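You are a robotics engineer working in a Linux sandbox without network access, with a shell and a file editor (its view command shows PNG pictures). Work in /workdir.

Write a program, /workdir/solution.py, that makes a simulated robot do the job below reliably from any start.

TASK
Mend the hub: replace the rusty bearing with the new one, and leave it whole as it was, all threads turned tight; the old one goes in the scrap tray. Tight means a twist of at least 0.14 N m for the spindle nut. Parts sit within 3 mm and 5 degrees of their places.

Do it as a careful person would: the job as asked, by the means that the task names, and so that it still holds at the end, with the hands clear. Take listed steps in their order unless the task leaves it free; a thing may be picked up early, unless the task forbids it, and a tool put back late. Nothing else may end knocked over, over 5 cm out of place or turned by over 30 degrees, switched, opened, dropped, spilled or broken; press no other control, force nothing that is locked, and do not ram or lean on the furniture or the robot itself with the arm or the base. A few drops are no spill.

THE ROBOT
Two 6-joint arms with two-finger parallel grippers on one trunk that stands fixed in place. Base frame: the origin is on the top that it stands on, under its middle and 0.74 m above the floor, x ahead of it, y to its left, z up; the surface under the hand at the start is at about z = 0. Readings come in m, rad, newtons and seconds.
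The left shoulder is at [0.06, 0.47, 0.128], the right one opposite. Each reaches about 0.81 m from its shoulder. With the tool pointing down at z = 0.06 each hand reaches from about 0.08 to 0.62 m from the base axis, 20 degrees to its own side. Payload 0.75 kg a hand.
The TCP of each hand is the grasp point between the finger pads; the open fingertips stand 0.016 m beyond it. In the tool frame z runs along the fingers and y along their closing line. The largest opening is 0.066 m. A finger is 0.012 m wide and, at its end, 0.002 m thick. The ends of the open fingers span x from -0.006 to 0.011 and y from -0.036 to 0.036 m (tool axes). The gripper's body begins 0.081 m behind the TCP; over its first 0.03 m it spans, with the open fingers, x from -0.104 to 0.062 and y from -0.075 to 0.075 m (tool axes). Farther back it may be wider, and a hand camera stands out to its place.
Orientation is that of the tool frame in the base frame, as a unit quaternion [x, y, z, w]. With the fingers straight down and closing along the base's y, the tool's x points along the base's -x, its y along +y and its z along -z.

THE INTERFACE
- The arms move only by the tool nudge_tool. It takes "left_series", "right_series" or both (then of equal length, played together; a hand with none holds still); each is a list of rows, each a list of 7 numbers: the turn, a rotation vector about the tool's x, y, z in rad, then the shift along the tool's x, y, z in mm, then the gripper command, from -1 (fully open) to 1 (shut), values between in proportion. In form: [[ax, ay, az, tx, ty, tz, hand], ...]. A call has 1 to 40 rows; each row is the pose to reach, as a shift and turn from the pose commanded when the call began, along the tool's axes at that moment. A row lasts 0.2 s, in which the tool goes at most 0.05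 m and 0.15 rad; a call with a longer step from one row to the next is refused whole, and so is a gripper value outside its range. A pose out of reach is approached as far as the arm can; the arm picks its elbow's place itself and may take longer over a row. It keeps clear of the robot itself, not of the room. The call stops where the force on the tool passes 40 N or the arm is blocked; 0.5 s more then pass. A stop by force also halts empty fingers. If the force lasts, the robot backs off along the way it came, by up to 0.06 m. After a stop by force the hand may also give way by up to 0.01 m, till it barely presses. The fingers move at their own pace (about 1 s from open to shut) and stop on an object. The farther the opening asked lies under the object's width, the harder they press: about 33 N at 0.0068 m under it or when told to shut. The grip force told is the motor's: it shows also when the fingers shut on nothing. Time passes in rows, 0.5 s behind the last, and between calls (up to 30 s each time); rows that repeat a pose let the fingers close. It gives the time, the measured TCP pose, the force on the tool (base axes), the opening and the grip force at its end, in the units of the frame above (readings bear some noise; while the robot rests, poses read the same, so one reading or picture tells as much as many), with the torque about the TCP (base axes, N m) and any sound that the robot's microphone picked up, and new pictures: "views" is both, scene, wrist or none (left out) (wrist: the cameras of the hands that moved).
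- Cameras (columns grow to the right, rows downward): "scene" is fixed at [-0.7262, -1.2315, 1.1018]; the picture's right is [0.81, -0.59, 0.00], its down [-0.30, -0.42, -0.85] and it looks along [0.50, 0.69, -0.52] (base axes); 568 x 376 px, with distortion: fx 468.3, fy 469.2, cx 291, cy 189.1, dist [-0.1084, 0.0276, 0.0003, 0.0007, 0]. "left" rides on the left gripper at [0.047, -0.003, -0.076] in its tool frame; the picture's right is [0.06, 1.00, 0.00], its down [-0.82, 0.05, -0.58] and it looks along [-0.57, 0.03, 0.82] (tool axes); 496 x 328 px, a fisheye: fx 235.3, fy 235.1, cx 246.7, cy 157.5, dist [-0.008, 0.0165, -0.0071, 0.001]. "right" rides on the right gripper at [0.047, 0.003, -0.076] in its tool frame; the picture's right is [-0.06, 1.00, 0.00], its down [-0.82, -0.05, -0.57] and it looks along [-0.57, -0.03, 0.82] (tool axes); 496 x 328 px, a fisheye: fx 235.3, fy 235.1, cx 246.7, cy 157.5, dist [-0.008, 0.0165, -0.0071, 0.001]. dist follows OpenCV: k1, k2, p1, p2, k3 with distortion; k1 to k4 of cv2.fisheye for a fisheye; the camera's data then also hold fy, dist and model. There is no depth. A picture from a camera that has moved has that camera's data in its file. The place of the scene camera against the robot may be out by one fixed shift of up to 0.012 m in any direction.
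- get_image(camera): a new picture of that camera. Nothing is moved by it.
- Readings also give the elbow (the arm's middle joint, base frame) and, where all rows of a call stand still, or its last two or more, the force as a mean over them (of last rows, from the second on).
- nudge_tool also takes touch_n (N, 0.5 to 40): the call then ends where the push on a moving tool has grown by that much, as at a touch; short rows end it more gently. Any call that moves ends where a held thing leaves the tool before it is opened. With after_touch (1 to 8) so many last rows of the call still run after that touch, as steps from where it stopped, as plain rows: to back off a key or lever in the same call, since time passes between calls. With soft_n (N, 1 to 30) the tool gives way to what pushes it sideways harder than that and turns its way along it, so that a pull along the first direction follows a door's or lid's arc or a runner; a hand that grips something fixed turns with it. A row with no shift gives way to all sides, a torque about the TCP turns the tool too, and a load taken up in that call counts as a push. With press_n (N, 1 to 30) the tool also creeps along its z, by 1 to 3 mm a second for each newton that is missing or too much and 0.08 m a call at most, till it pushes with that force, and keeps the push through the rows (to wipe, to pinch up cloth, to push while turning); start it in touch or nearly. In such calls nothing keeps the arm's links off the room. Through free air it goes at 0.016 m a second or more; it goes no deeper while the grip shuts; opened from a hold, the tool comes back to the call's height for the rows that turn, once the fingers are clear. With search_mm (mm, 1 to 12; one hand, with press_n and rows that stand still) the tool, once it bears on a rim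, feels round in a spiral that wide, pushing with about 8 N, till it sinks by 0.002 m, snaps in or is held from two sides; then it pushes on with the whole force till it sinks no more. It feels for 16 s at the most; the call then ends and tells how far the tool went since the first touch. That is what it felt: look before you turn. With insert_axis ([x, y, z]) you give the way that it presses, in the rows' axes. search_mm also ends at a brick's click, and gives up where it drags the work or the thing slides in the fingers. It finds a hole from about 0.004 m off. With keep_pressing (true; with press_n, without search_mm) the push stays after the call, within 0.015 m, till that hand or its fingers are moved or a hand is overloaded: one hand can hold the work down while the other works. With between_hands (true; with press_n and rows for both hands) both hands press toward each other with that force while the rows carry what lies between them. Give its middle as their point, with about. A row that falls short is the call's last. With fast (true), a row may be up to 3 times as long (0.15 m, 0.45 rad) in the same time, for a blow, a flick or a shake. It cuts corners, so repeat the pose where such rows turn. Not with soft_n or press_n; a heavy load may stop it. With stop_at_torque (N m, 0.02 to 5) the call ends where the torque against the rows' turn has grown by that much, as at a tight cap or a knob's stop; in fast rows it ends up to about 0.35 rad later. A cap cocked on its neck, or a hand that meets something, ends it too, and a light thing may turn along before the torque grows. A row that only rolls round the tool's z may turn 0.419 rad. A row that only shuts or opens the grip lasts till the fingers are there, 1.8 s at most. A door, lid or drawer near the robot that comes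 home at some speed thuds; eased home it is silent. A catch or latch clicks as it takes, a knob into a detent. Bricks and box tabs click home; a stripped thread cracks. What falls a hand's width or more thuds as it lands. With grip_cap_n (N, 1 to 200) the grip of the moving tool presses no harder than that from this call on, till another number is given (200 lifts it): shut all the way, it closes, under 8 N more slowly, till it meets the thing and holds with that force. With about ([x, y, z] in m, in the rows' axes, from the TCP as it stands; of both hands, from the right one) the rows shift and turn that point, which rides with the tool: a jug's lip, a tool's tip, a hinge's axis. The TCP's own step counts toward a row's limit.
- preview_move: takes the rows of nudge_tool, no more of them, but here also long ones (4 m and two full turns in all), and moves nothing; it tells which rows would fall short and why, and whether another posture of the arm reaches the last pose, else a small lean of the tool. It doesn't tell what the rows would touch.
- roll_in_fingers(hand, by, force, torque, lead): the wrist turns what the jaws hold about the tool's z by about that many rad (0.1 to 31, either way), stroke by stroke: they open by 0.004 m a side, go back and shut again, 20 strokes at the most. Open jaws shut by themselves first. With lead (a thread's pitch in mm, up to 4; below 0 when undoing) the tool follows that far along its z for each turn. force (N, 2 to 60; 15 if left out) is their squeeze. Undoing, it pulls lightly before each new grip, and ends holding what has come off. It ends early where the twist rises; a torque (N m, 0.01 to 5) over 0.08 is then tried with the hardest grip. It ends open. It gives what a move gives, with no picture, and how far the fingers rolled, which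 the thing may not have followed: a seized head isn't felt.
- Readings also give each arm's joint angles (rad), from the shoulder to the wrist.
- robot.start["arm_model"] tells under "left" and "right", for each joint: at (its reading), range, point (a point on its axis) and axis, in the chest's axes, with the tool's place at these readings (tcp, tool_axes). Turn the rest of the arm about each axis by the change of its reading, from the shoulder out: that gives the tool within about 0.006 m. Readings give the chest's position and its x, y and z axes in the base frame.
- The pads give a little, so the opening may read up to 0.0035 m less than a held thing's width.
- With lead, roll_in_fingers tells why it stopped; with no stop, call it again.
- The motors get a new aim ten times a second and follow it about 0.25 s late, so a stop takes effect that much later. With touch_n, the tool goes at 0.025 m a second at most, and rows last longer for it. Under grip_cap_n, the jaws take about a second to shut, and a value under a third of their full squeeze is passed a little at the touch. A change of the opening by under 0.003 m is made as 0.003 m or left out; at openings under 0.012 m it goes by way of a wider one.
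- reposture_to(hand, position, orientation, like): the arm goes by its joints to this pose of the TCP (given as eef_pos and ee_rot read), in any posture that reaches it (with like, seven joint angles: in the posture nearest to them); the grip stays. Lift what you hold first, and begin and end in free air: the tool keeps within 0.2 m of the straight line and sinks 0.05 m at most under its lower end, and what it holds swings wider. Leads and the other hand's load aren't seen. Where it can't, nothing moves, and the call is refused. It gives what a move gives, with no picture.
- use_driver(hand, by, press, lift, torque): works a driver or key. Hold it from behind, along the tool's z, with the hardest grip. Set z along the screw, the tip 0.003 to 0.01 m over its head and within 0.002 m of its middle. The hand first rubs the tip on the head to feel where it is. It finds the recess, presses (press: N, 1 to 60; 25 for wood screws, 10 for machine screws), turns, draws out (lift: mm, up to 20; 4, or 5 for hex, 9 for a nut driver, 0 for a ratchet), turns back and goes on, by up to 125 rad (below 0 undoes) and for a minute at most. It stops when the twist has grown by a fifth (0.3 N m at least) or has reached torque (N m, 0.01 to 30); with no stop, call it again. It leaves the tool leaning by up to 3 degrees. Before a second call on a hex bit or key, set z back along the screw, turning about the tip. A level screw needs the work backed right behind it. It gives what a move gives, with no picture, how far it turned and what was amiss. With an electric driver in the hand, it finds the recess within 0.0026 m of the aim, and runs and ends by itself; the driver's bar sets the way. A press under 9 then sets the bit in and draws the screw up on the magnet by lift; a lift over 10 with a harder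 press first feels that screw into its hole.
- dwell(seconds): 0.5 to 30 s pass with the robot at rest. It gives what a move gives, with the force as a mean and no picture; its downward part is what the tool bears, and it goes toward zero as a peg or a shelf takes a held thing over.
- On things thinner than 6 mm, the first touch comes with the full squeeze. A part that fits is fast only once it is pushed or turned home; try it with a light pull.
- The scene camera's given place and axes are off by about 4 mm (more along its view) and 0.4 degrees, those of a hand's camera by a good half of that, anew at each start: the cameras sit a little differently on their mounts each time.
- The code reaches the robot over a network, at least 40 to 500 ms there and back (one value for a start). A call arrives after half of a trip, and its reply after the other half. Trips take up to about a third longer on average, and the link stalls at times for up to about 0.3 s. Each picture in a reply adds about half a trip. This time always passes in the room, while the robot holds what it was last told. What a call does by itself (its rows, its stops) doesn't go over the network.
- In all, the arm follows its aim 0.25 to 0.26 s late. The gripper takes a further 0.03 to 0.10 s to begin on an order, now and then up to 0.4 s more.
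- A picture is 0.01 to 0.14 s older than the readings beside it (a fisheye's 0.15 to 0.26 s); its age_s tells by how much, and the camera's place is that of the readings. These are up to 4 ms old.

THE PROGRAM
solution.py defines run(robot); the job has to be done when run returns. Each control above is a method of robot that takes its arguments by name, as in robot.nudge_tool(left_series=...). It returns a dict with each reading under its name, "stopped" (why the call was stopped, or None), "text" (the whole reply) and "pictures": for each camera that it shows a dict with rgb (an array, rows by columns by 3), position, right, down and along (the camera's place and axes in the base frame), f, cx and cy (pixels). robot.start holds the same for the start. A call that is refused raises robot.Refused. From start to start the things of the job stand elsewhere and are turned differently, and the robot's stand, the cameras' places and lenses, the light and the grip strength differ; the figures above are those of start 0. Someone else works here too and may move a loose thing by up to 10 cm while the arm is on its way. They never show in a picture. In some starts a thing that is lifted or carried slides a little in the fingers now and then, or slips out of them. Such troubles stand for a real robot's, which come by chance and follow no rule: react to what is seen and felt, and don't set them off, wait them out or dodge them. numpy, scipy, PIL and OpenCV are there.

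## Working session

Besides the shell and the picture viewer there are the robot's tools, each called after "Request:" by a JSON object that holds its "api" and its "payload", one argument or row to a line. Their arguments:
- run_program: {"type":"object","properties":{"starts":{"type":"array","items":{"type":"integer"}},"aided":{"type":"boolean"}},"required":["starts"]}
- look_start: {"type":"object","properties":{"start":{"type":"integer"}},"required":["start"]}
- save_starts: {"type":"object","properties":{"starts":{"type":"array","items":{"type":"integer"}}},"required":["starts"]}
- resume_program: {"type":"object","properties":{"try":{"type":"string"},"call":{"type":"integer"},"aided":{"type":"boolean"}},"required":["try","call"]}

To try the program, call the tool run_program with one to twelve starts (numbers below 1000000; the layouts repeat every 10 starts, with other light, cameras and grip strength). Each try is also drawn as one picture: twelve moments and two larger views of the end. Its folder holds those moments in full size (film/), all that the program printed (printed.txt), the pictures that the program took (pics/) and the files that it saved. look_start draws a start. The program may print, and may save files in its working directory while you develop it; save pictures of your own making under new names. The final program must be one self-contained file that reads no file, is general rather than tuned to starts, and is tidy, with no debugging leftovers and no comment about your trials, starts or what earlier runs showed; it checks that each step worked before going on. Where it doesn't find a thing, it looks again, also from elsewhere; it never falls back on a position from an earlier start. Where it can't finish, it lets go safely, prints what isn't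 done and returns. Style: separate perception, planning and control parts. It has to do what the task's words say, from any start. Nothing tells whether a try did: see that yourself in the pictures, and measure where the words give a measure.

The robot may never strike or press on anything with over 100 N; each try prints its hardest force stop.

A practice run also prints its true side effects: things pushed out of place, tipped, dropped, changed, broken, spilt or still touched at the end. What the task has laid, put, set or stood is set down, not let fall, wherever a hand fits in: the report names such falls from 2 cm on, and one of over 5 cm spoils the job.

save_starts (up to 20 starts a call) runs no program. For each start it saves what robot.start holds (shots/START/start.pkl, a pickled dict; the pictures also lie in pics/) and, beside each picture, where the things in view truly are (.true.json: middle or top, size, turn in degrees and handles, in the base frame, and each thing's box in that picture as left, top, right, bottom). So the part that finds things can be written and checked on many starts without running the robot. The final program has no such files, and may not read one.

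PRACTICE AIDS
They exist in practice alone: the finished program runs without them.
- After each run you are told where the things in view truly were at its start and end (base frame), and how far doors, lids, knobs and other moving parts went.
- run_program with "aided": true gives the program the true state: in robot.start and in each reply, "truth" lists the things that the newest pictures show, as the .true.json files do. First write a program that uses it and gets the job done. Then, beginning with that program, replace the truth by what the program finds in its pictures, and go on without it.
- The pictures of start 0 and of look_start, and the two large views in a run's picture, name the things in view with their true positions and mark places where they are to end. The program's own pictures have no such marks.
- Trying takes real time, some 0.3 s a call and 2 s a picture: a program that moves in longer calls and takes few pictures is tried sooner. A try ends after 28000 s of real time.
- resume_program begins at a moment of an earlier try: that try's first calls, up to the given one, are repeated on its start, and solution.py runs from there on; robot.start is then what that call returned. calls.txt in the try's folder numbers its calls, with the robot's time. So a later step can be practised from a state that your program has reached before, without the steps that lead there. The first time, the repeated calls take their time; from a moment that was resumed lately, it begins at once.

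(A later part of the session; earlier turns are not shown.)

Request:
{"api": "run_program", "payload": {
  "starts": [33,34,35,36,37,38,39,40,41,42],
  "aided": false
}}

```text
start 33: the program ran to its end; ended at 1447 s after 754 calls; force stops 0; side effects: none; picture: runs/060_start33/film.png
truly, at the start (base frame, m): new bearing middle [0.212, 0.185, 0.008], turned 31.0 degrees; four-stud hub middle [0.16, 0.05, 0.076], turned 90.0 degrees; red grease cap middle [0.16, 0.05, 0.125], turned 90.0 degrees; scrap tray top [0.024, -0.187, 0.004], turned 101.0 degrees; scrap tray middle [0.024, -0.187, 0.014], turned 101.0 degrees
truly, at the end (base frame, m): four-stud hub middle [0.16, 0.05, 0.076], turned 90.0 degrees; red grease cap middle [0.16, 0.05, 0.125], turned 20.0 degrees; rusty bearing middle [0.027, -0.192, 0.012], turned 110.0 degrees; scrap tray top [0.024, -0.186, 0.004], turned 101.0 degrees; scrap tray middle [0.024, -0.186, 0.014], turned 101.0 degrees
Mishap: the washer is not where it was.

start 34: the program ran to its end; ended at 1606 s after 733 calls; force stops 0; side effects: none; picture: runs/060_start34/film.png
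truly, at the start (base frame, m): new bearing middle [0.132, -0.12, 0.008], turned 32.0 degrees; four-stud hub middle [0.14, 0.05, 0.076], turned -90.0 degrees; red grease cap middle [0.14, 0.05, 0.125], turned -90.0 degrees; scrap tray top [0.085, 0.246, 0.004], turned -79.0 degrees; hub leaflet middle [0.388, 0.146, 0.133], turned -81.0 degrees; scrap tray middle [0.085, 0.246, 0.014], turned -79.0 degrees
truly, at the end (base frame, m): four-stud hub middle [0.141, 0.05, 0.076], turned -89.0 degrees; red grease cap middle [0.141, 0.05, 0.125], turned -96.0 degrees; rusty bearing middle [0.084, 0.242, 0.012], turned -94.0 degrees; scrap tray middle [0.085, 0.246, 0.014], turned -79.0 degrees; hub leaflet middle [0.388, 0.146, 0.133], turned -81.0 degrees

start 35: the program ran to its end; ended at 1768 s after 967 calls; force stops 0; side effects: none; picture: runs/060_start35/film.png
truly, at the start (base frame, m): new bearing middle [0.183, -0.159, 0.008], turned 12.0 degrees; four-stud hub middle [0.14, 0.05, 0.076], turned -90.0 degrees; red grease cap middle [0.14, 0.05, 0.125], turned -90.0 degrees; scrap tray top [0.086, 0.222, 0.004], turned -100.0 degrees; hub leaflet middle [0.417, 0.171, 0.133], turned -105.0 degrees; scrap tray middle [0.086, 0.222, 0.014], turned -100.0 degrees
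truly, at the end (base frame, m): four-stud hub middle [0.141, 0.05, 0.076], turned -97.0 degrees; small outer bearing middle [0.141, 0.05, 0.115], turned -90.0 degrees; spindle washer middle [0.21, 0.33, 0.002], turned -83.0 degrees; spindle nut middle [0.22, 0.261, 0.008], turned 171.0 degrees; red grease cap middle [0.21, 0.181, 0.018], turned -166.0 degrees; rusty bearing middle [0.082, 0.229, 0.012], turned -128.0 degrees; scrap tray top [0.081, 0.224, 0.004], turned -100.0 degrees; scrap tray middle [0.081, 0.224, 0.014], turned -100.0 degrees; hub leaflet middle [0.417, 0.171, 0.133], turned -105.0 degrees
Mishap: the spacer is not where it was.
Mishap: the outer bearing is not in its place.
Mishap: the fingers do not find the outer bearing.
Mishap: the fingers do not find the outer bearing.
Mishap: the fingers do not find the outer bearing.
Mishap: the left arm was stopped on its way: row 1 steps farther than a row can; nothing moved.
Mishap: the left arm was stopped on its way: row 1 steps farther than a row can; nothing moved.
Mishap: the fingers do not find the outer bearing.
Mishap: the outer bearing is not to be seen.
Not done: fit the outer bearing; fit the washer; fit the nut; fit the cap; turn the hub as it stood

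start 36: the program ran to its end; ended at 1552 s after 721 calls; force stops 0; side effects: none; picture: runs/060_start36/film.png
truly, at the start (base frame, m): new bearing middle [0.143, -0.106, 0.008], turned 159.0 degrees; four-stud hub middle [0.14, 0.05, 0.076], turned -90.0 degrees; red grease cap middle [0.14, 0.05, 0.125], turned -90.0 degrees; scrap tray top [0.069, 0.278, 0.004], turned -91.0 degrees; hub leaflet middle [0.432, 0.073, 0.133], turned -101.0 degrees; scrap tray middle [0.069, 0.278, 0.014], turned -91.0 degrees
truly, at the end (base frame, m): four-stud hub middle [0.14, 0.051, 0.076], turned -92.0 degrees; red grease cap middle [0.14, 0.051, 0.125], turned -89.0 degrees; rusty bearing middle [0.07, 0.28, 0.012], turned -103.0 degrees; scrap tray top [0.069, 0.278, 0.004], turned -91.0 degrees; scrap tray middle [0.069, 0.278, 0.014], turned -91.0 degrees; hub leaflet middle [0.432, 0.073, 0.133], turned -101.0 degrees

start 37: the program ran to its end; ended at 1401 s after 704 calls; force stops 0; side effects: none; picture: runs/060_start37/film.png
truly, at the start (base frame, m): new bearing middle [0.247, -0.062, 0.008], turned 151.0 degrees; four-stud hub middle [0.14, 0.05, 0.076], turned -90.0 degrees; red grease cap middle [0.14, 0.05, 0.125], turned -90.0 degrees; scrap tray top [0.178, 0.32, 0.004], turned -70.0 degrees; scrap tray middle [0.178, 0.32, 0.014], turned -70.0 degrees; hub leaflet middle [0.427, 0.148, 0.133], turned -85.0 degrees
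truly, at the end (base frame, m): four-stud hub middle [0.14, 0.051, 0.076], turned -90.0 degrees; red grease cap middle [0.14, 0.051, 0.125], turned -87.0 degrees; rusty bearing middle [0.18, 0.325, 0.012], turned -93.0 degrees; scrap tray top [0.178, 0.32, 0.004], turned -70.0 degrees; scrap tray middle [0.178, 0.32, 0.014], turned -70.0 degrees; hub leaflet middle [0.427, 0.148, 0.133], turned -85.0 degrees

start 38: the program ran to its end; ended at 1469 s after 797 calls; force stops 0; side effects: none; picture: runs/060_start38/film.png
truly, at the start (base frame, m): new bearing middle [0.133, -0.157, 0.008], turned -139.0 degrees; four-stud hub middle [0.14, 0.05, 0.076], turned -90.0 degrees; red grease cap middle [0.14, 0.05, 0.125], turned -90.0 degrees; scrap tray top [0.139, 0.296, 0.004], turned -63.0 degrees; scrap tray middle [0.139, 0.296, 0.014], turned -63.0 degrees; hub leaflet middle [0.398, 0.047, 0.133], turned -101.0 degrees
truly, at the end (base frame, m): four-stud hub middle [0.141, 0.051, 0.076], turned -91.0 degrees; red grease cap middle [0.141, 0.051, 0.125], turned 171.0 degrees; rusty bearing middle [0.144, 0.3, 0.012], turned -91.0 degrees; scrap tray top [0.139, 0.296, 0.004], turned -63.0 degrees; scrap tray middle [0.139, 0.296, 0.014], turned -63.0 degrees; hub leaflet middle [0.398, 0.047, 0.133], turned -101.0 degrees
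Mishap: a stud of the hub is not in the fingers.

start 39: the program ran to its end; ended at 3149 s after 1514 calls; force stops 1, the hardest at 44 N; side effects: none; picture: runs/060_start39/film.png
truly, at the start (base frame, m): new bearing middle [0.158, -0.238, 0.008], turned -88.0 degrees; four-stud hub middle [0.14, 0.05, 0.076], turned -90.0 degrees; red grease cap middle [0.14, 0.05, 0.125], turned -90.0 degrees; scrap tray top [0.194, 0.287, 0.004], turned -74.0 degrees; hub leaflet middle [0.393, 0.109, 0.133], turned -90.0 degrees; scrap tray middle [0.194, 0.287, 0.014], turned -74.0 degrees
truly, at the end (base frame, m): four-stud hub middle [0.141, 0.05, 0.076], turned -92.0 degrees; red grease cap middle [0.141, 0.05, 0.125], turned -90.0 degrees; rusty bearing middle [0.187, 0.293, 0.012], turned -100.0 degrees; scrap tray top [0.194, 0.287, 0.004], turned -74.0 degrees; scrap tray middle [0.194, 0.287, 0.014], turned -74.0 degrees; hub leaflet middle [0.393, 0.109, 0.133], turned -90.0 degrees
Mishap: the new bearing is not where it was.
Mishap: a stud of the hub is not in the fingers.
Mishap: a stud of the hub is not in the fingers.
Mishap: a stud of the hub is not in the fingers.
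Mishap: the washer is not where it was.

start 40: the program ran to its end; ended at 1464 s after 718 calls; force stops 0; side effects: none; picture: runs/060_start40/film.png
truly, at the start (base frame, m): new bearing middle [0.151, -0.19, 0.008], turned 143.0 degrees; four-stud hub middle [0.14, 0.05, 0.076], turned -90.0 degrees; red grease cap middle [0.14, 0.05, 0.125], turned -90.0 degrees; scrap tray top [0.054, 0.26, 0.004], turned -103.0 degrees; hub leaflet middle [0.447, 0.123, 0.133], turned -99.0 degrees; scrap tray middle [0.054, 0.26, 0.014], turned -103.0 degrees
truly, at the end (base frame, m): four-stud hub middle [0.141, 0.05, 0.076], turned -89.0 degrees; red grease cap middle [0.141, 0.05, 0.125], turned -80.0 degrees; rusty bearing middle [0.054, 0.257, 0.012], turned -93.0 degrees; scrap tray top [0.054, 0.26, 0.004], turned -103.0 degrees; scrap tray middle [0.054, 0.26, 0.014], turned -103.0 degrees; hub leaflet middle [0.447, 0.123, 0.133], turned -99.0 degrees

start 41: the program ran to its end; ended at 1464 s after 728 calls; force stops 0; side effects: none; picture: runs/060_start41/film.png
truly, at the start (base frame, m): new bearing middle [0.027, -0.176, 0.008], turned -72.0 degrees; four-stud hub middle [0.14, -0.05, 0.076], turned -90.0 degrees; red grease cap middle [0.14, -0.05, 0.125], turned -90.0 degrees; scrap tray top [0.164, 0.168, 0.004], turned -91.0 degrees; hub leaflet middle [0.416, 0.058, 0.133], turned -98.0 degrees
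truly, at the end (base frame, m): four-stud hub middle [0.141, -0.051, 0.076], turned -88.0 degrees; small outer bearing middle [0.14, -0.05, 0.098], turned -88.0 degrees; spindle nut middle [0.14, -0.05, 0.118], turned -102.0 degrees; red grease cap middle [0.141, -0.051, 0.125], turned -65.0 degrees; rusty bearing middle [0.171, 0.166, 0.012], turned -83.0 degrees; scrap tray top [0.164, 0.168, 0.004], turned -91.0 degrees; scrap tray middle [0.164, 0.168, 0.014], turned -91.0 degrees; hub leaflet middle [0.416, 0.058, 0.133], turned -98.0 degrees

start 42: the program ran to its end; ended at 1616 s after 715 calls; force stops 0; side effects: none; picture: runs/060_start42/film.png
truly, at the start (base frame, m): new bearing middle [0.181, 0.196, 0.008], turned 2.0 degrees; four-stud hub middle [0.16, 0.05, 0.076], turned 90.0 degrees; red grease cap middle [0.16, 0.05, 0.125], turned 90.0 degrees; scrap tray top [0.132, -0.114, 0.004], turned 97.0 degrees
truly, at the end (base frame, m): four-stud hub middle [0.16, 0.051, 0.076], turned 90.0 degrees; red grease cap middle [0.16, 0.051, 0.125], turned 99.0 degrees; rusty bearing middle [0.129, -0.115, 0.012], turned 104.0 degrees; scrap tray top [0.132, -0.114, 0.004], turned 97.0 degrees; scrap tray middle [0.132, -0.114, 0.014], turned 97.0 degrees
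```

```bash
cd /workdir; ls runs/060_start35 runs/060_start35/pics | head -30; ls runs/060_start35/pics | wc -l; sed -n '1,5p' runs/060_start35/calls.txt | cut -c1-300; grep -n get_image runs/060_start35/calls.txt | tail -60 | cut -c1-100 | awk '{printf "%s; ", $0}'
```

```text
runs/060_start35:
calls.txt
film
film.png
pics
printed.txt
solution.py

runs/060_start35/pics:
000_left.json
000_left.png
000_right.json
000_right.png
000_scene.json
000_scene.png
005_left.json
005_left.png
012_left.json
012_left.png
015_left.json
015_left.png
022_right.json
022_right.png
024_right.json
024_right.png
029_left.json
029_left.png
032_left.json
032_left.png
034_right.json
316
1 1.6 s nudge_tool
2 5.6 s nudge_tool
3 8.7 s nudge_tool
4 8.9 s get_image
5 12.4 s nudge_tool
681:681 1302.0 s get_image; 686:686 1309.2 s get_image; 691:691 1318.5 s get_image; 696:696 1324.1 s get_image; 701:701 1332.4 s get_image; 706:706 1337.9 s get_image; 711:711 1346.0 s get_image; 716:716 1352.0 s get_image; 721:721 1359.9 s get_image; 726:726 1365.5 s get_image; 735:735 1379.5 s get_image; 740:740 1385.5 s get_image; 745:745 1400.6 s get_image; 749:749 1411.4 s get_image; 751:751 1414.3 s get_image; 753:753 1417.5 s get_image; 755:755 1420.9 s get_image; 760:760 1433.5 s get_image; 765:765 1441.2 s get_image; 770:770 1450.0 s get_image; 775:775 1455.6 s get_image; 780:780 1464.0 s get_image; 785:785 1469.6 s get_image; 790:790 1477.4 s get_image; 795:795 1483.5 s get_image; 800:800 1491.3 s get_image; 805:805 1497.5 s get_image; 814:814 1511.7 s get_image; 819:819 1517.8 s get_image; 824:824 1530.8 s get_image; 828:828 1541.7 s get_image; 830:830 1544.5 s get_image; 832:832 1547.8 s get_image; 834:834 1551.0 s get_image; 839:839 1563.7 s get_image; 844:844 1570.5 s get_image; 849:849 1579.3 s get_image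; 854:854 1584.9 s get_image; 859:859 1593.2 s get_image; 864:864 1599.0 s get_image; 869:869 1606.8 s get_image; 874:874 1612.9 s get_image; 879:879 1620.8 s get_image; 885:885 1630.6 s get_image; 887:887 1632.5 s get_image; 899:899 1652.9 s get_image; 904:904 1658.9 s get_image; 909:909 1672.9 s get_image; 913:913 1683.7 s get_image; 915:915 1686.5 s get_image; 917:917 1689.7 s get_image; 919:919 1693.0 s get_image; 924:924 1707.3 s get_image; 929:929 1712.8 s get_image; 934:934 1721.1 s get_image; 939:939 1726.7 s get_image; 944:944 1734.5 s get_image; 949:949 1740.7 s get_image; 954:954 1748.4 s get_image; 959:959 1754.5 s get_image; 
```

View /workdir/runs/060_start35/film.png

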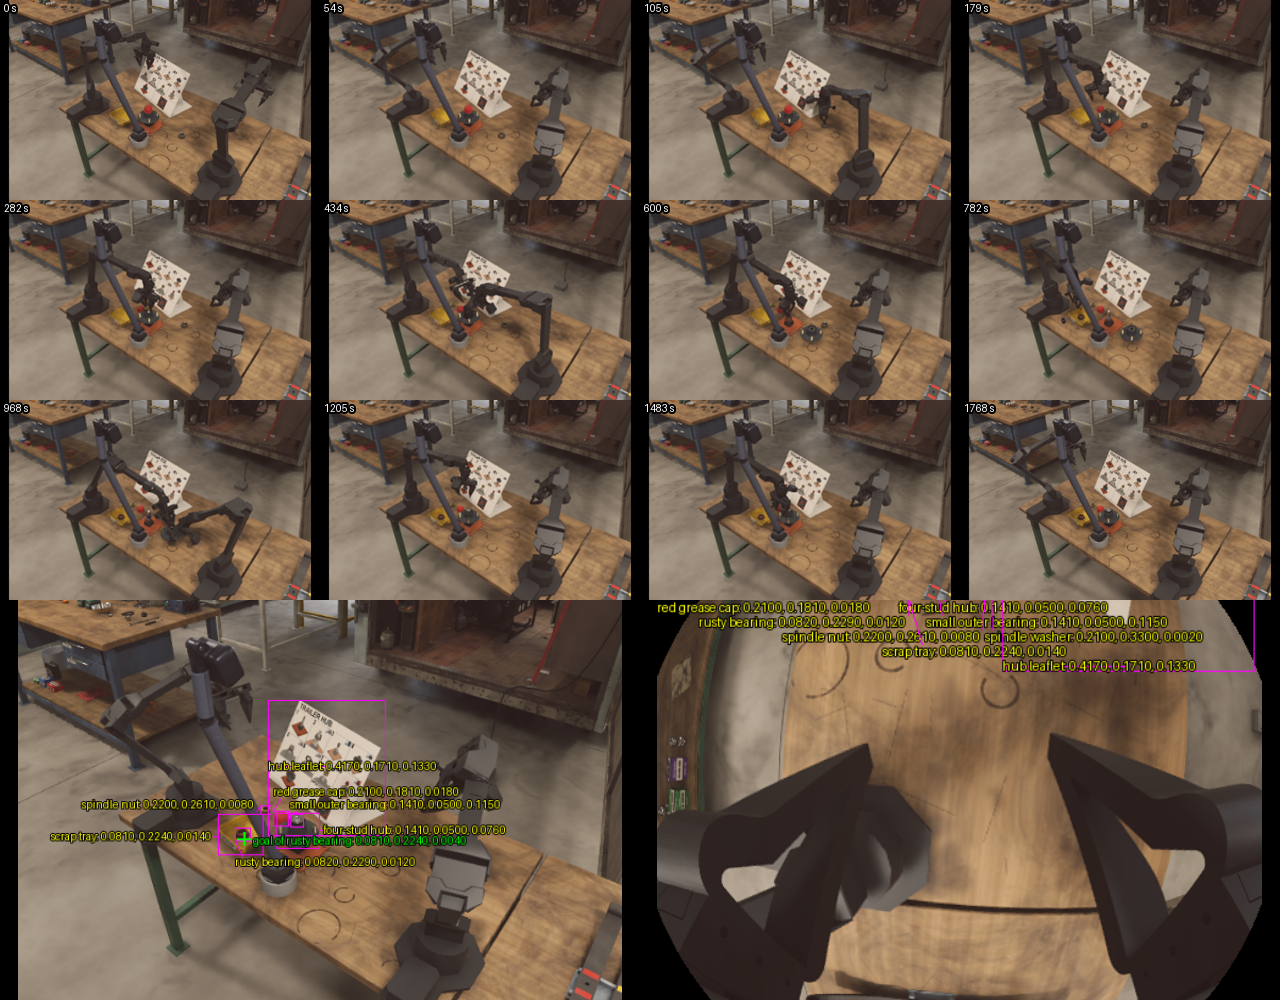

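```bash
cd /workdir; python3 dev/build.py dev; cat dev/mont.py; grep -n get_image runs/060_start35/calls.txt | awk -F'[ :]' '$2>540 && $2<690 {printf "%s ", $2}'
```

```text
built 2265 lines
undefined [] unused [] [] long []
import sys, cv2, numpy as np, os
def mont(files, out, cols=3, scale=1., rot=False, crop=None):
    ims=[]
    for f in files:
        im=cv2.imread(f) if isinstance(f,str) else f
        if crop: im=im[crop[1]:crop[3],crop[0]:crop[2]]
        if rot: im=im[::-1,::-1]
        im=cv2.resize(im,None,fx=scale,fy=scale,interpolation=cv2.INTER_CUBIC)
        if isinstance(f,str): cv2.putText(im,os.path.basename(f)[:-4],(3,14),0,0.5,(0,255,255),1)
        ims.append(im)
    h=max(i.shape[0] for i in ims); w=max(i.shape[1] for i in ims)
    ims=[cv2.copyMakeBorder(i,0,h-i.shape[0],0,w-i.shape[1],0) for i in ims]
    while len(ims)%cols: ims.append(ims[0]*0)
    cv2.imwrite(out,np.vstack([np.hstack(ims[i:i+cols]) for i in range(0,len(ims),cols)]))
if __name__=='__main__':
    import argparse
    a=argparse.ArgumentParser(); a.add_argument('files',nargs='+'); a.add_argument('-o',default='/workdir/tmp/m.png'); a.add_argument('-c',type=int,default=3); a.add_argument('-s',type=float,default=1); a.add_argument('-r',action='store_true'); a.add_argument('--crop',type=int,nargs=4)
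    a=a.parse_args(); mont(a.files,a.o,a.c,a.s,a.r,a.crop)
544 546 548 550 555 560 565 572 577 582 584 597 602 607 609 622 627 632 634 646 651 656 660 662 664 666 671 676 681 686 
```

Request:
{"api": "run_program", "payload": {
  "starts": [35,39,38],
  "aided": true
}}

```text
start 35: the program ran to its end; ended at 1516 s after 794 calls; force stops 0; side effects: none; picture: runs/061_start35/film.png
truly, at the start (base frame, m): new bearing middle [0.183, -0.159, 0.008], turned 12.0 degrees; four-stud hub middle [0.14, 0.05, 0.076], turned -90.0 degrees; red grease cap middle [0.14, 0.05, 0.125], turned -90.0 degrees; scrap tray top [0.086, 0.222, 0.004], turned -100.0 degrees; hub leaflet middle [0.417, 0.171, 0.133], turned -105.0 degrees; scrap tray middle [0.086, 0.222, 0.014], turned -100.0 degrees
truly, at the end (base frame, m): four-stud hub middle [0.14, 0.051, 0.076], turned -90.0 degrees; red grease cap middle [0.14, 0.051, 0.125], turned -150.0 degrees; rusty bearing middle [0.087, 0.227, 0.012], turned -167.0 degrees; scrap tray top [0.086, 0.222, 0.004], turned -100.0 degrees; scrap tray middle [0.086, 0.222, 0.014], turned -100.0 degrees; hub leaflet middle [0.417, 0.171, 0.133], turned -105.0 degrees
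43 Mishap: the right arm was stopped on its way: stopped in row 7 (right hand): the held thing left the tool; the commanded pose is now the measured one.
376 Mishap: the left arm was stopped on its way: stopped in row 12 (left hand): the held thing left the tool; the commanded pose is now the measured one.
=== finished 794

start 39: the program ran to its end; ended at 4397 s after 2152 calls; force stops 7, the hardest at 46 N; side effects: hub body is still touched; picture: runs/061_start39/film.png
truly, at the start (base frame, m): new bearing middle [0.158, -0.238, 0.008], turned -88.0 degrees; four-stud hub middle [0.14, 0.05, 0.076], turned -90.0 degrees; red grease cap middle [0.14, 0.05, 0.125], turned -90.0 degrees; scrap tray top [0.194, 0.287, 0.004], turned -74.0 degrees; hub leaflet middle [0.393, 0.109, 0.133], turned -90.0 degrees; scrap tray middle [0.194, 0.287, 0.014], turned -74.0 degrees
truly, at the end (base frame, m): new bearing middle [0.14, 0.05, 0.053], turned -66.0 degrees; bearing spacer middle [0.14, 0.05, 0.075], turned -75.0 degrees; four-stud hub middle [0.074, 0.032, 0.069], turned -122.0 degrees; small outer bearing middle [0.05, 0.075, 0.008], turned 103.0 degrees; spindle washer middle [0.054, 0.245, 0.002], turned -104.0 degrees; spindle nut middle [-0.003, 0.184, 0.008], turned -121.0 degrees; red grease cap middle [0.073, 0.174, 0.018], turned 126.0 degrees; rusty bearing middle [0.189, 0.294, 0.012], turned -68.0 degrees; scrap tray top [0.194, 0.287, 0.004], turned -74.0 degrees; scrap tray middle [0.194, 0.287, 0.014], turned -74.0 degrees; hub leaflet middle [0.393, 0.109, 0.133], turned -90.0 degrees
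341 Mishap: the new bearing is not where it was.
592 Mishap: a stud of the hub is not in the fingers.
796 Mishap: a stud of the hub is not in the fingers.
1026 Mishap: a stud of the hub is not in the fingers.
1272 Mishap: a stud of the hub is not in the fingers.
1514 Mishap: a stud of the hub is not in the fingers.
1755 Mishap: a stud of the hub is not in the fingers.
1967 Mishap: a stud of the hub is not in the fingers.
2140 Mishap: a stud of the hub is not in the fingers.
=== TROUBLE 15 2140 no more tries

start 38: the program ran to its end; ended at 1369 s after 741 calls; force stops 0; side effects: none; picture: runs/061_start38/film.png
truly, at the start (base frame, m): new bearing middle [0.133, -0.157, 0.008], turned -139.0 degrees; four-stud hub middle [0.14, 0.05, 0.076], turned -90.0 degrees; red grease cap middle [0.14, 0.05, 0.125], turned -90.0 degrees; scrap tray top [0.139, 0.296, 0.004], turned -63.0 degrees; scrap tray middle [0.139, 0.296, 0.014], turned -63.0 degrees; hub leaflet middle [0.398, 0.047, 0.133], turned -101.0 degrees
truly, at the end (base frame, m): four-stud hub middle [0.141, 0.051, 0.076], turned -89.0 degrees; red grease cap middle [0.141, 0.051, 0.125], turned 168.0 degrees; rusty bearing middle [0.143, 0.301, 0.012], turned -78.0 degrees; scrap tray top [0.139, 0.296, 0.004], turned -63.0 degrees; scrap tray middle [0.139, 0.296, 0.014], turned -63.0 degrees; hub leaflet middle [0.398, 0.047, 0.133], turned -101.0 degrees
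=== finished 741
```

```bash
cd /workdir; awk '/=== step 15/{p=1} p' runs/061_start39/trace.txt | cut -c1-230 | head -90; grep -n "hub_parking\|step 9" runs/061_start39/trace.txt | cut -c1-200 | head
```

```text
=== step 15 after call 560 put back the hub
 560  > refit_hub
 560   > to_spindle
 560    > grip
 566     . settle n4  l [175.7 -79.1 126.6] off[-0.2 -0.1  0.2] F[ 1. -3.  5.] Tz-0.10 w0.0655
 567     ~ fit_hub pic 567 P([ 139.6 -123.4    1.4] tilt 0.6 yaw -44 s0.60) our-stud hub d[-2.4 -6.4  1.4] t0 y-91.0
 569     . settle n2  r [ 105.2 -162.4  124.9] off[ 0.2  0.6 -1.1] F[1. 0. 6.] Tz0.18 w0.0655
 570     ~ fit_hub pic 570 P([ 141.3 -121.4   -2.1] tilt 3.5 yaw -56 s0.57) our-stud hub d[-0.7 -4.4 -2.1] t0 y-91.0
 571     . settle n1  l [177.  -80.6  81.1] off[ 0.3  1.1 -1.2] F[ 1. -4.  5.] Tz-0.13 w0.0246
 572     ~ fit_hub pic 572 P([ 140.5 -122.9    2.1] tilt 0.9 yaw -45 s0.52) our-stud hub d[-1.5 -5.9  2.1] t0 y-91.0
 574     . settle n2  r [ 102.4 -154.    80.7] off[-1.   0.8 -1.1] F[ 2. -1.  5.] Tz0.21 w0.0242
 575     ~ fit_hub pic 575 P([ 145.8 -121.3   -2.2] tilt 3.0 yaw -56 s0.49) our-stud hub d[ 3.8 -4.3 -2.2] t0 y-91.0
 578     . settle n3  l [177.7 -82.6  53.5] off[ 0.2  0.1 -0.3] F[ 1. -2.  4.] Tz-0.14 w0.0246
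 579       .. l [178.1 -83.1  51.5] off[ 0.6 -0.4  0.7] F[ 2. -1.  8.] Tz-0.20 w0.0246
 580       .. l [178.2 -84.1  51.3] off[ 0.7 -1.4  3.5] F[ 2. -4. 12.] Tz-0.22 w0.0246
 581       .. l [178.4 -84.6  51.3] off[ 0.9 -1.9  6.5] F[ 2. -0. 12.] Tz-0.19 w0.0246
 582       .. l [178.4 -84.9  51.4] off[ 0.9 -2.2  9.6] F[ 3. -1. 14.] Tz-0.25 w0.0246
 582     . lower n4 True l [178.4 -84.9  51.4] off[ 0.9 -2.2  9.6] F[ 3. -1. 14.] Tz-0.25 w0.0246
 586     . settle n3  r [ 106.4 -153.7   52.2] off[-0.5  0.6  0.9] F[2. 0. 6.] Tz0.21 w0.0242
 587       .. r [ 106.3 -152.9   49.1] off[-0.6  1.4  0.8] F[1. 1. 6.] Tz0.20 w0.0242
 588       .. r [ 106.7 -152.3   48.4] off[-0.2  2.   3.1] F[ 1. -2. 11.] Tz0.20 w0.0238
 589       .. r [ 107.1 -150.5   48. ] off[0.2 3.8 5.7] F[ 1. -4. 16.] Tz0.17 w0.0238
 589     . lower n3 True r [ 107.1 -150.5   48. ] off[0.2 3.8 5.7] F[ 1. -4. 16.] Tz0.17 w0.0238
 591     . jaws n1  l [177.1 -84.   51.5] off[-1.3  0.9  0.1] F[-2.  1. -0.] Tz0.07 w0.0109
 592     . jaws n1  r [ 105.1 -149.9   48.7] off[-2.   0.6  0.7] F[-2. -2.  0.] Tz0.09 w0.0191
 592 Mishap: a stud of the hub is not in the fingers.
 592  > recover hub
 594   . jaws n1  r [ 105.2 -149.4   49.3] off[0.1 0.5 0.6] F[1. 2. 1.] Tz0.12 w0.0250
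 596     .. l [177.4 -84.2  51.3] off[ 0.3 -0.2  3.8] F[ 1.  1. 13.] Tz-0.28 w0.0109
 597     .. l [177.9 -85.2  51.5] off[ 0.8 -1.2  8. ] F[-1.  9. 12.] Tz-0.25 w0.0109
 598     .. l [178.8 -86.6  51.2] off[ 1.7 -2.6 11.7] F[ 2.  1. 18.] Tz-0.37 w0.0113
 599     .. l [179.2 -87.8  51. ] off[ 2.1 -3.8 15.5] F[ 0.  6. 20.] Tz-0.38 w0.0109
 600     .. l [180.1 -89.3  51.2] off[ 3.  -5.3 19.7] F[ 1.  4. 22.] Tz-0.34 w0.0109
 601     .. l [180.7 -90.2  51. ] off[ 3.6 -6.2 23.5] F[ 1.  6. 24.] Tz-0.34 w0.0109
 603   . jaws n1  l [181.8 -90.4  51.7] off[ 1.1 -0.2  0.7] F[-2.  3.  0.] Tz-0.05 w0.0242
 606   . jaws n1  l [179.6 -91.  108.6] off[-1.8 -0.7  1. ] F[-2.  3. -2.] Tz0.12 w0.0300
 609   . jaws n1  r [ 106.2 -150.9  169.1] off[ 1.  -0.1  2.9] F[1. 0. 4.] Tz0.10 w0.0308
 610   > locate hub
 610    > examine hub (P([ 140.3 -123.7    0. ] tilt 0.0 yaw 0 s0.00)) 0.0378 0.012
 616     . settle n1  r [ 160.6 -127.7  112.7] off[-1.2  0.9 -0.3] F[0. 2. 4.] Tz0.04 w0.0659
 617     W four-stud hub [0.144, -0.122, 0.036] tilt 0 yaw -95.0 was [0.142, -0.117, 0.036] -91.0
 617     W small outer bearing [0.144, -0.122, 0.058] tilt 0 yaw -95.0 was [0.143, -0.117, 0.058] -91.0
 621     . settle n1  r [ 117.9 -120.9  113.2] off[-1.  -2.2  0.2] F[0. 1. 5.] Tz0.07 w0.0659
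 622     ~ fit_twice pic 622 P([ 140.1 -119.1   -2.9] tilt 0.2 yaw 32 s0.45) our-stud hub d[-3.9  2.9 -2.9] t0 y-95.0
 622    < examine P([ 140.1 -119.1   -2.9] tilt 0.2 yaw 32 s0.45)
 622    > survey
 632    < survey (   )
 632    ~ find_upright pic 632 P([ 117.8 -130.3    0. ] tilt 0.0 yaw 34 s0.69) 
 632    > find_changes (   ) hub arr
 632    < find_changes ()
 632    > examine hub (P([ 117.8 -130.3    0. ] tilt 0.0 yaw 0 s0.00)) 0.0378 0.012
 636     . settle n1  r [ 139.4 -127.9  113.3] off[-0.3  0.3  0.3] F[0. 1. 5.] Tz0.03 w0.0659
 641     . settle n1  r [  94.9 -132.5  114.3] off[-1.  -0.2  1.3] F[-1.  2.  5.] Tz0.03 w0.0659
 642     ~ fit_twice pic 642 P([ 139.9 -122.9   -2.6] tilt 0.3 yaw 32 s0.43) our-stud hub d[-4.1 -0.9 -2.6] t0 y-95.0
 642    < examine P([ 139.9 -122.9   -2.6] tilt 0.3 yaw 32 s0.43)
 642    > examine hub (P([ 148.4 -112.7    0. ] tilt 0.0 yaw 0 s0.00)) 0.0378 0.012
 646     . settle n1  r [ 170.6 -116.4  116.8] off[0.9 1.5 3.8] F[0. 2. 5.] Tz0.01 w0.0659
 651     . settle n1  r [ 126.5 -107.1  112.7] off[-0.5  0.3 -0.3] F[1. 1. 5.] Tz0.02 w0.0659
 652     ~ fit_twice pic 652 P([ 138.7 -117.6   -2.7] tilt 0.3 yaw 30 s0.34) our-stud hub d[-5.3  4.4 -2.7] t0 y-95.0
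 652    < examine P([ 138.7 -117.6   -2.7] tilt 0.3 yaw 30 s0.34)
 652    > examine hub (P([138.1  45.7  40. ] tilt 0.0 yaw 0 s0.00) P([138.1  45.7  50. ] til 0.01 0.005
 658     . settle n1  l [125.5  27.  232.7] off[-0.2 -0.5 -0.3] F[-3. 15. -8.] Tz0.01 w0.0659
 663     . settle n1  l [150.   63.6 233.5] off[-0.6 -0.2  0.5] F[  4. -15.   5.] Tz-0.03 w0.0659
 664     ~ fit_twice pic 664 P([133.   43.8 101.7] tilt 0.1 yaw -4 s0.13) 
 664    < examine P([133.   43.8 101.7] tilt 0.1 yaw -4 s0.13)
 664    > see_seat left hub
 668     . settle n1  l [137.9  43.9 158.1] off[-0.7  0.7 -1.9] F[-2. 13. -5.] Tz-0.03 w0.0659
 669     ~ fit pic 669 P([136.   45.9  38.6] tilt 0.5 yaw 51 s0.10) new bearing d[-4.  -4.1 -6.4] t0 y-106.0
 669    < see_seat P([136.   45.9  38.6] tilt 0.5 yaw 51 s0.10)
 669   > check_outer
 669    > locate outer bearing
 669     > examine outer bearing (P([ 140.1 -119.1   47.1] tilt 0.0 yaw 0 s0.00)) 0.02 0.012
 675      . settle n1  r [ 160.6 -122.7  104.1] off[-1.   1.3  0. ] F[-0.  1.  5.] Tz0.01 w0.0659
 680      . settle n1  r [ 118.2 -113.8  103.4] off[-0.5  0.4 -0.7] F[1. 1. 6.] Tz0.06 w0.0659
 681      ~ fit_twice pic 681 P([ 139.4 -118.4   44.4] tilt 0.4 yaw 0 s0.45) uter bearing d[-4.6  3.6 -5.6] t0 y-95.0
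 681     < examine P([ 139.4 -118.4   44.4] tilt 0.4 yaw 0 s0.45)
 681     > survey
 691     < survey (   )
 691     ~ find_upright pic 691 P([314.  -11.2   0. ] tilt 0.0 yaw -0 s0.38) 
 691     > find_changes (   ) outer bearing arr
 691     < find_changes ([155.0, 305.0, 0.0] [195.0, 330.0, 0.0])
 691     > examine outer bearing (P([155. 305.   0.] tilt 0.0 yaw 0 s0.00)) 0.02 0.012
 695      . settle n1  l [133.  299.7  58.6] off[-0.8  0.4  1.6] F[-0. -0.  7.] Tz0.01 w0.0659
 700      . settle n1  l [179.4 311.4  58.3] off[3.1 0.8 1.3] F[-0. -2.  7.] Tz-0.03 w0.0659
 701      ~ fit_twice pic 701 P([171.5 296.6  -0. ] tilt 0.1 yaw -0 s-0.63) usty bearing d[-17.5   2.6  -4. ] t0 y-68.0
 701     < examine P([0. 0. 0.] tilt 0.0 yaw 0 s0.00)
 701     > examine outer bearing (P([195. 330.   0.] tilt 0.0 yaw 0 s0.00)) 0.02 0.012
 702      . settle n1  l [175.1 320.2  56.8] off[-0.7  0.9 -0.2] F[ 6. -9. -3.] Tz-0.04 w0.0659
 707      . settle n1  l [214.7 340.8  59.8] off[0.4 0.2 2.8] F[1. 0. 6.] Tz0.03 w0.0659
 708      ~ fit_twice pic 708 P([189.  307.2   0.6] tilt 0.1 yaw -0 s-0.51) usty bearing d[ 0.  13.2 -3.4] t0 y-68.0
198:=== step 9 after call 197 lift off the hub
```

```bash
cd /workdir; awk '/=== step 9/{p=1} /=== step 10/{p=0} p' runs/061_start39/trace.txt | cut -c1-230 | head -70
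```

```text
=== step 9 after call 197 lift off the hub
 197  > remove_hub
 197   > to_bench
 197    > grip
 201     . settle n3  l [174.3  88.  165.7] off[ 0.   0.8 -0.6] F[ 1. -1.  6.] Tz-0.12 w0.0659
 202     ~ fit_hub pic 202 P([138.8  46.4  40.1] tilt 0.8 yaw -45 s0.57) our-stud hub d[-1.2 -4.6  0.1] t0 y-92.0
 204     . settle n2  r [102.9   3.7 167.6] off[-0.7  0.1  1.6] F[1. 2. 6.] Tz0.08 w0.0659
 205     ~ fit_hub pic 205 P([140.2  43.5  38.4] tilt 3.6 yaw -56 s0.54) our-stud hub d[ 0.2 -7.5 -1.6] t0 y-92.0
 206     . settle n1  l [176.7  86.1 120.7] off[ 0.7  0.2 -0.9] F[1. 1. 4.] Tz-0.07 w0.0238
 207     ~ fit_hub pic 207 P([139.2  45.9  40.2] tilt 1.0 yaw -43 s0.52) our-stud hub d[-0.8 -5.1  0.2] t0 y-92.0
 208     . settle n1  r [103.8   9.  123.5] off[ 1.9 -1.   1.2] F[2. 2. 6.] Tz0.16 w0.0242
 209     ~ fit_hub pic 209 P([143.9  44.7  38.5] tilt 3.6 yaw -56 s0.50) our-stud hub d[ 3.9 -6.3 -1.5] t0 y-92.0
 212     . settle n3  l [174.6  86.6  92.6] off[-0.4 -0.3  0.6] F[ 1. -1.  5.] Tz-0.19 w0.0238
 213       .. l [174.4  86.9  89.2] off[-0.6 -0.   0.2] F[ 2. -1.  8.] Tz-0.22 w0.0238
 214       .. l [175.   86.3  89.5] off[ 0.  -0.6  3.5] F[-0.  0. 11.] Tz-0.25 w0.0238
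 215       .. l [175.6  85.3  89.3] off[ 0.6 -1.6  6.3] F[ 0.  2. 14.] Tz-0.21 w0.0238
 215     . lower n3 True l [175.6  85.3  89.3] off[ 0.6 -1.6  6.3] F[ 0.  2. 14.] Tz-0.21 w0.0238
 218     . settle n2  r [105.6  12.   91.6] off[ 0.6 -0.1 -0.7] F[1. 2. 6.] Tz0.16 w0.0242
 219       .. r [105.9  12.8  90. ] off[0.9 0.7 0.7] F[2. 2. 9.] Tz0.15 w0.0242
 220       .. r [105.9  13.3  89.7] off[0.9 1.2 3.4] F[ 2.  2. 11.] Tz0.14 w0.0242
 221       .. r [105.8  14.   89.7] off[0.8 1.9 6.4] F[ 1. -0. 13.] Tz0.12 w0.0242
 221     . lower n3 True r [105.8  14.   89.7] off[0.8 1.9 6.4] F[ 1. -0. 13.] Tz0.12 w0.0242
 223     . jaws n1  l [176.8  85.9  89.5] off[1.2 0.6 0.2] F[ 1. -1.  0.] Tz-0.08 w0.0109
 224     . jaws n1  r [106.3  14.3  90.8] off[0.5 0.3 1.1] F[0. 0. 0.] Tz-0.12 w0.0113
 227    > gauge
 228     W four-stud hub [0.141, 0.051, 0.129] tilt 2 yaw -93.0 was [0.14, 0.051, 0.076] -92.0
 228     W small outer bearing [0.141, 0.05, 0.151] tilt 2 yaw -93.0 was [0.14, 0.05, 0.098] -90.0
 228     ~ fit_hub pic 228 P([140.9  46.9  92.7] tilt 2.9 yaw -47 s0.47) our-stud hub d[-0.1 -4.1 -0.3] t2 y-93.0
 229     W four-stud hub [0.141, 0.051, 0.131] tilt 2 yaw -94.0 was [0.141, 0.051, 0.129] -93.0
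 229     W small outer bearing [0.141, 0.05, 0.153] tilt 2 yaw -94.0 was [0.141, 0.05, 0.151] -93.0
 229     ~ fit_hub pic 229 P([146.7  45.2  91.7] tilt 1.1 yaw -43 s0.38) our-stud hub d[ 5.7 -5.8 -3.3] t2 y-94.0
 229    < gauge True
 229    . lift n5  l [177.5  85.  144.4] off[ -4.5   1.8 -12.1] F[ -3.   2. -14.] Tz-0.10 w0.0109 r [105.8  13.9 143.1] off[  2.   -4.6 -20.8] F[  2.  -0. -16.] Tz-0.25 w0.0109
 229    > set_down ([138.1, 45.7, 140.0] [139.1, -44.3, 140.0] [140.0, -120.0, 70.0])
 230     . carry n1  l [176.9 -82.5  85.6] off[-6.4 -1.1 -6. ] F[-0. -2.  2.] Tz-0.17 w0.0109 r [ 107.8 -150.3   94.4] off[ 1.8 -3.3 -7.2] F[ 1.  1. -3.] Tz0.26 w0.0113
 231     . carry n1  l [176.7 -80.9  65.7] off[-7.1 -0.9 -9.8] F[-2. -4. -1.] Tz-0.06 w0.0109 r [ 109.4 -149.    73.2] off[ 1.7 -2.2 -4.8] F[ 2.  2. -1.] Tz0.22 w0.0113
 231     > put_down 0.06
 232        .. l [176.5 -80.5  62.4] off[-7.3 -0.5 -9.1] F[-2. -4. -0.] Tz-0.08 w0.0109 r [ 109.5 -149.3   69.8] off[ 1.8 -2.5 -4.2] F[ 1.  2. -1.] Tz0.25 w0.0113
 233        .. l [176.4 -79.8  59. ] off[-7.4  0.2 -8.5] F[-1. -6.  0.] Tz-0.09 w0.0109 r [ 109.7 -148.4   66.3] off[ 2.  -1.6 -3.7] F[ 1.  4. -1.] Tz0.24 w0.0113
 234        .. l [176.5 -79.7  55.4] off[-7.3  0.3 -8.1] F[-1. -4. -0.] Tz-0.04 w0.0109 r [ 110.3 -148.9   62.2] off[ 2.6 -2.1 -3.8] F[ 2.  2. -1.] Tz0.18 w0.0113
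 235        .. l [176.6 -80.3  50.9] off[-7.2 -0.3 -8.6] F[-2. -5.  0.] Tz-0.07 w0.0109 r [ 110.7 -149.6   58. ] off[ 3.  -2.8 -4. ] F[ 1.  4. -1.] Tz0.23 w0.0113
 236        .. l [176.4 -81.4  50.9] off[-7.4 -1.4 -4.6] F[-3. -2.  5.] Tz-0.18 w0.0109 r [ 110.1 -150.    55.7] off[ 2.4 -3.2 -2.3] F[ 1. -3.  6.] Tz0.15 w0.0113
 237        .. l [176.9 -82.5  51.3] off[-6.9 -2.5 -0.2] F[-0. -4.  8.] Tz-0.29 w0.0109 r [ 109.4 -150.2   52.4] off[ 1.7 -3.4 -1.6] F[ 0. -5.  6.] Tz0.19 w0.0109
 238        .. l [177.6 -83.8  51.2] off[-6.2 -3.8  3.7] F[ 1. -4. 13.] Tz-0.32 w0.0109 r [ 108.3 -149.1   50.7] off[ 0.6 -2.3  0.7] F[ 0. -9. 14.] Tz0.16 w0.0109
 238     < put_down True
 240     . jaws n1  l [176.8 -83.2  51.6] off[-0.8  0.6  0.4] F[1. 1. 1.] Tz-0.15 w0.0242
 241     . jaws n1  r [ 110.4 -150.2   50.3] off[ 2.1 -1.1 -0.4] F[-2. -2. -1.] Tz-0.17 w0.0238
 243   > remember
 243    > survey
 247     W four-stud hub [0.142, -0.117, 0.036] tilt 0 yaw -91.0 was [0.141, 0.051, 0.131] -94.0
 247     W small outer bearing [0.143, -0.117, 0.058] tilt 0 yaw -91.0 was [0.141, 0.05, 0.153] -94.0
 253    < survey (   )
```

```bash
cd /workdir; awk '/=== step 0/{p=1} /=== step 2/{p=0} p' runs/061_start39/trace.txt | cut -c1-230 | head -70; head -5 runs/061_start39/trace.txt | cut -c1-300; ls runs/061_start39/pics | sed -n 1,10p
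```

```text
=== step 0 after call 0 find the hub
   0  > take_stock
   0   > find_hub
   4    ~ find_capped_hub pic 4 P([134.5  33.2  42.4] tilt 2.8 yaw -43 s0.57) our-stud hub d[ -5.5 -16.8   2.4] t0 y-90.0
   5   > calibrate_on_hub left P([137.2  86.2 200. ] tilt 28.1 yaw -100 s0.00)
   8    . settle n3  l [136.5  86.5 201.1] off[-0.7  0.3  1.1] F[ 0. -2.  6.] Tz-0.09 w0.0659
   9    ~ fit_hub pic 9 P([137.3  38.6  44.4] tilt 2.6 yaw -44 s0.60) our-stud hub d[ -2.7 -11.4   4.4] t0 y-90.0
  10    . settle n1  l [137.3  86.  199.8] off[ 0.1 -0.2 -0.2] F[  3. -11.   3.] Tz-0.11 w0.0659
  11    ~ fit_hub pic 11 P([138.5  45.6  39.9] tilt 0.1 yaw -43 s0.61) our-stud hub d[-1.5 -4.4 -0.1] t0 y-90.0
  12   > calibrate_on_hub right P([138.1   5.7 200. ] tilt 28.1 yaw 100 s0.00)
  15    . settle n3  r [138.3   6.2 199.5] off[ 0.2  0.5 -0.5] F[1. 2. 6.] Tz0.11 w0.0659
  16    ~ fit_hub pic 16 P([126.1  51.6  48.3] tilt 4.6 yaw 36 s0.39) our-stud hub d[-13.9   1.6   8.3] t0 y-90.0
  17    . settle n1  r [137.1   5.7 199.7] off[-1.   0.  -0.3] F[ 3. 14.  3.] Tz0.09 w0.0659
  18    ~ fit_hub pic 18 P([137.9  45.3  41.3] tilt 0.5 yaw 38 s0.40) our-stud hub d[-2.1 -4.7  1.3] t0 y-90.0
=== step 1 after call 19 look over the bench
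  19  > map_bench
  19   > survey
  28   < survey (   )
  28   ~ find_tray pic 28 P([186.5 288.    0. ] tilt 0.0 yaw 108 s1.16) 
  28   ~ find_upright pic 28 P([ 122.5 -249.5    0. ] tilt 0.0 yaw 0 s0.63) 
=== step 0 after call 0 find the hub
   0  > take_stock
   0   > find_hub
   4    ~ find_capped_hub pic 4 P([134.5  33.2  42.4] tilt 2.8 yaw -43 s0.57) our-stud hub d[ -5.5 -16.8   2.4] t0 y-90.0
   5   > calibrate_on_hub left P([137.2  86.2 200. ] tilt 28.1 yaw -100 s0.00)
000_left.json
000_left.png
000_right.json
000_right.png
000_scene.json
000_scene.png
005_left.json
005_left.png
012_left.json
012_left.png
```

```bash
cd /workdir; P=runs/061_start39/pics; ls $P | grep -E '^(20[0-9]|57[0-9]|56[0-9])' | grep png; python3 dev/mont.py $P/206_right.png $P/210_right.png $P/571_right.png $P/576_right.png -c 2 -s 1.5 2>&1 | tail -1
```

```text
2004_right.png
2009_right.png
2014_right.png
2020_right.png
2026_left.png
2030_right.png
2032_left.png
2034_right.png
2074_right.png
2079_right.png
2084_right.png
2089_right.png
2093_left.png
2095_left.png
2097_right.png
2099_right.png
209_left.png
563_right.png
570_left.png
572_left.png
577_left.png
```

```bash
cd /workdir; P=runs/061_start39/pics; ls $P | grep png | sort -n | head -12 | tr '\n' ' '; ls $P | grep png | sort -n | awk -F_ '$1>200 && $1<240 || $1>560 && $1<600' | tr '\n' ' '; cat dev/vlib.py | head -60
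```

```text
000_left.png 000_right.png 000_scene.png 005_left.png 012_left.png 015_left.png 022_right.png 024_right.png 029_left.png 032_left.png 034_right.png 037_right.png 209_left.png 229_left.png 231_left.png 234_right.png 236_right.png 563_right.png 570_left.png 572_left.png 577_left.png 582_left.png import sys,json,glob,pickle,os
for f in sorted(glob.glob('/workdir/src/[012]*.py')): exec(open(f).read())
np.set_printoptions(precision=4, suppress=True, linewidth=200)
def loadpic(f):
    d=json.load(open(f[:-4]+'.json')); d['rgb']=cv2.imread(f)[:,:,::-1].copy(); return d
def draw(pic,view,items,S=3,gamma=0.7,box=None,txt=''):
    im=(255*(pic['rgb'][:,:,::-1]/255.)**gamma).astype(np.uint8).copy()
    im[view.usable<0.5]=im[view.usable<0.5]*0.7+np.array([50,0,0])
    im=cv2.resize(im,None,fx=S,fy=S,interpolation=cv2.INTER_CUBIC); allp=[]
    for shape,pose in items:
        _,px,n=outline_in(view,shape,pose); off,w=nearest_edges(view,px,n,2.); allp.append(px)
        for u,o,ww in zip(px,off,w):
            if np.abs(u).max()<3000: cv2.circle(im,tuple(int(round((v+.5)*S-.5)) for v in u),1,(0,255,0) if ww>0.3 and abs(o)<0.9 else (0,0,255),-1 if S>2 else 0)
    if box is not None:
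        c=(np.vstack(allp).min(0)+np.vstack(allp).max(0))/2; h,w_=pic['rgb'].shape[:2]
        x=int(np.clip(c[0]-box/2,0,w_-box)); y=int(np.clip(c[1]-box/2,0,h-box)); im=im[int(y*S):int(y*S)+int(box*S),int(x*S):int(x*S)+int(box*S)].copy()
    cv2.putText(im,txt,(3,14),0,0.45,(0,255,255),1)
    return im
def sheet(ims,cols,out='/workdir/tmp/m.png'):
    h=max(i.shape[0] for i in ims); w=max(i.shape[1] for i in ims)
    ims=[cv2.copyMakeBorder(i,0,h-i.shape[0],0,w-i.shape[1],0) for i in ims]
    while len(ims)%cols: ims.append(ims[0]*0)
    cv2.imwrite(out,np.vstack([np.hstack(ims[i:i+cols]) for i in range(0,len(ims),cols)]))
def shapefit(make,theta,obs,spread,iters=6,fixed=(),sig=0.003):
    """obs: list of [view,pose]; fits shared shape parameters and the poses."""
    from scipy.optimize import least_squares
    names=[k for k in theta if k not in fixed]; th0=dict(theta); priors=[p for v,p in obs]
    for it in range(iters):
        sh=make(**theta); data=[]
        for v,p in obs:
            seen=sh.visible((v.camera.place-p.place)@p.axes); _,px,n=outline_in(v,sh,p); off,w=nearest_edges(v,px,n,3. if it<2 else 2. if it<4 else 1.5)
            data.append((seen,px+off[:,None]*n,n,np.sqrt(w)))
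        def res(x):
            s=make(**{**theta,**{k:theta[k]+x[i]*1e-3 for i,k in enumerate(names)}}); out=[[(theta[k]+x[i]*1e-3-th0[k])/sig for i,k in enumerate(names)]]
            for j,((v,p),(seen,tg,n,w)) in enumerate(zip(obs,data)):
                d=x[len(names)+6*j:][:6]*[1e-3,1e-3,1e-3,1e-2,1e-2,1e-2]; q=Pose(p.place+d[:3],turn(d[3:])@p.axes)
                out+=[w*((v.project(q.apply(s.points[seen]))-tg)*n).sum(1), np.r_[q.place-priors[j].place,turn_vector(q.axes@priors[j].axes.T)]/spread*0.5]
            return np.concatenate(out)
        x=least_squares(res,np.zeros(len(names)+6*len(obs)),loss='soft_l1',f_scale=0.5,max_nfev=8,diff_step=None).x
        theta={**theta,**{k:theta[k]+x[i]*1e-3 for i,k in enumerate(names)}}
        for j,o in enumerate(obs):
            d=x[len(names)+6*j:][:6]*[1e-3,1e-3,1e-3,1e-2,1e-2,1e-2]; o[1]=Pose(o[1].place+d[:3],turn(d[3:])@o[1].axes)
    print({k:round(v,4) for k,v in theta.items()})
    return theta
_M={}
def toolpose(r,side): return Pose(np.array(r[side+'_eef_pos']),Rotation.from_quat(r[side+'_ee_rot']).as_matrix())
def mount0(side,start=0):
    if (side,start) not in _M:
        S=pickle.load(open(f'/workdir/shots/{start}/start.pkl','rb')); t=toolpose(S,side); c=View(S['pictures'][side]).camera
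        nom=Pose(t.axes.T@(c.place-t.place),t.axes.T@c.axes); _M[side,start]=(nom,calibrate_mount(S['pictures'][side],nom,0.066))
    return _M[side,start]
def oldlog(run):
    """views of the first dev harness (start 0)"""
    out=[]
    for tag,r in pickle.load(open(f'/workdir/runs/{run}/log.pkl','rb')):
        for side,pic in r['pictures'].items():
            if side=='scene' : continue
            nom,m=mount0(side); c=View(pic).camera; Rt=c.axes@nom.axes.T; t=Pose(c.place-Rt@nom.place,Rt)
            v=View(pic,Pose(t.apply(m.place),t.axes@m.axes)); w=r.get(side+'_gripper_width',0.066)
            for o in finger_outlines(w): v.hide(t.apply(o))
```

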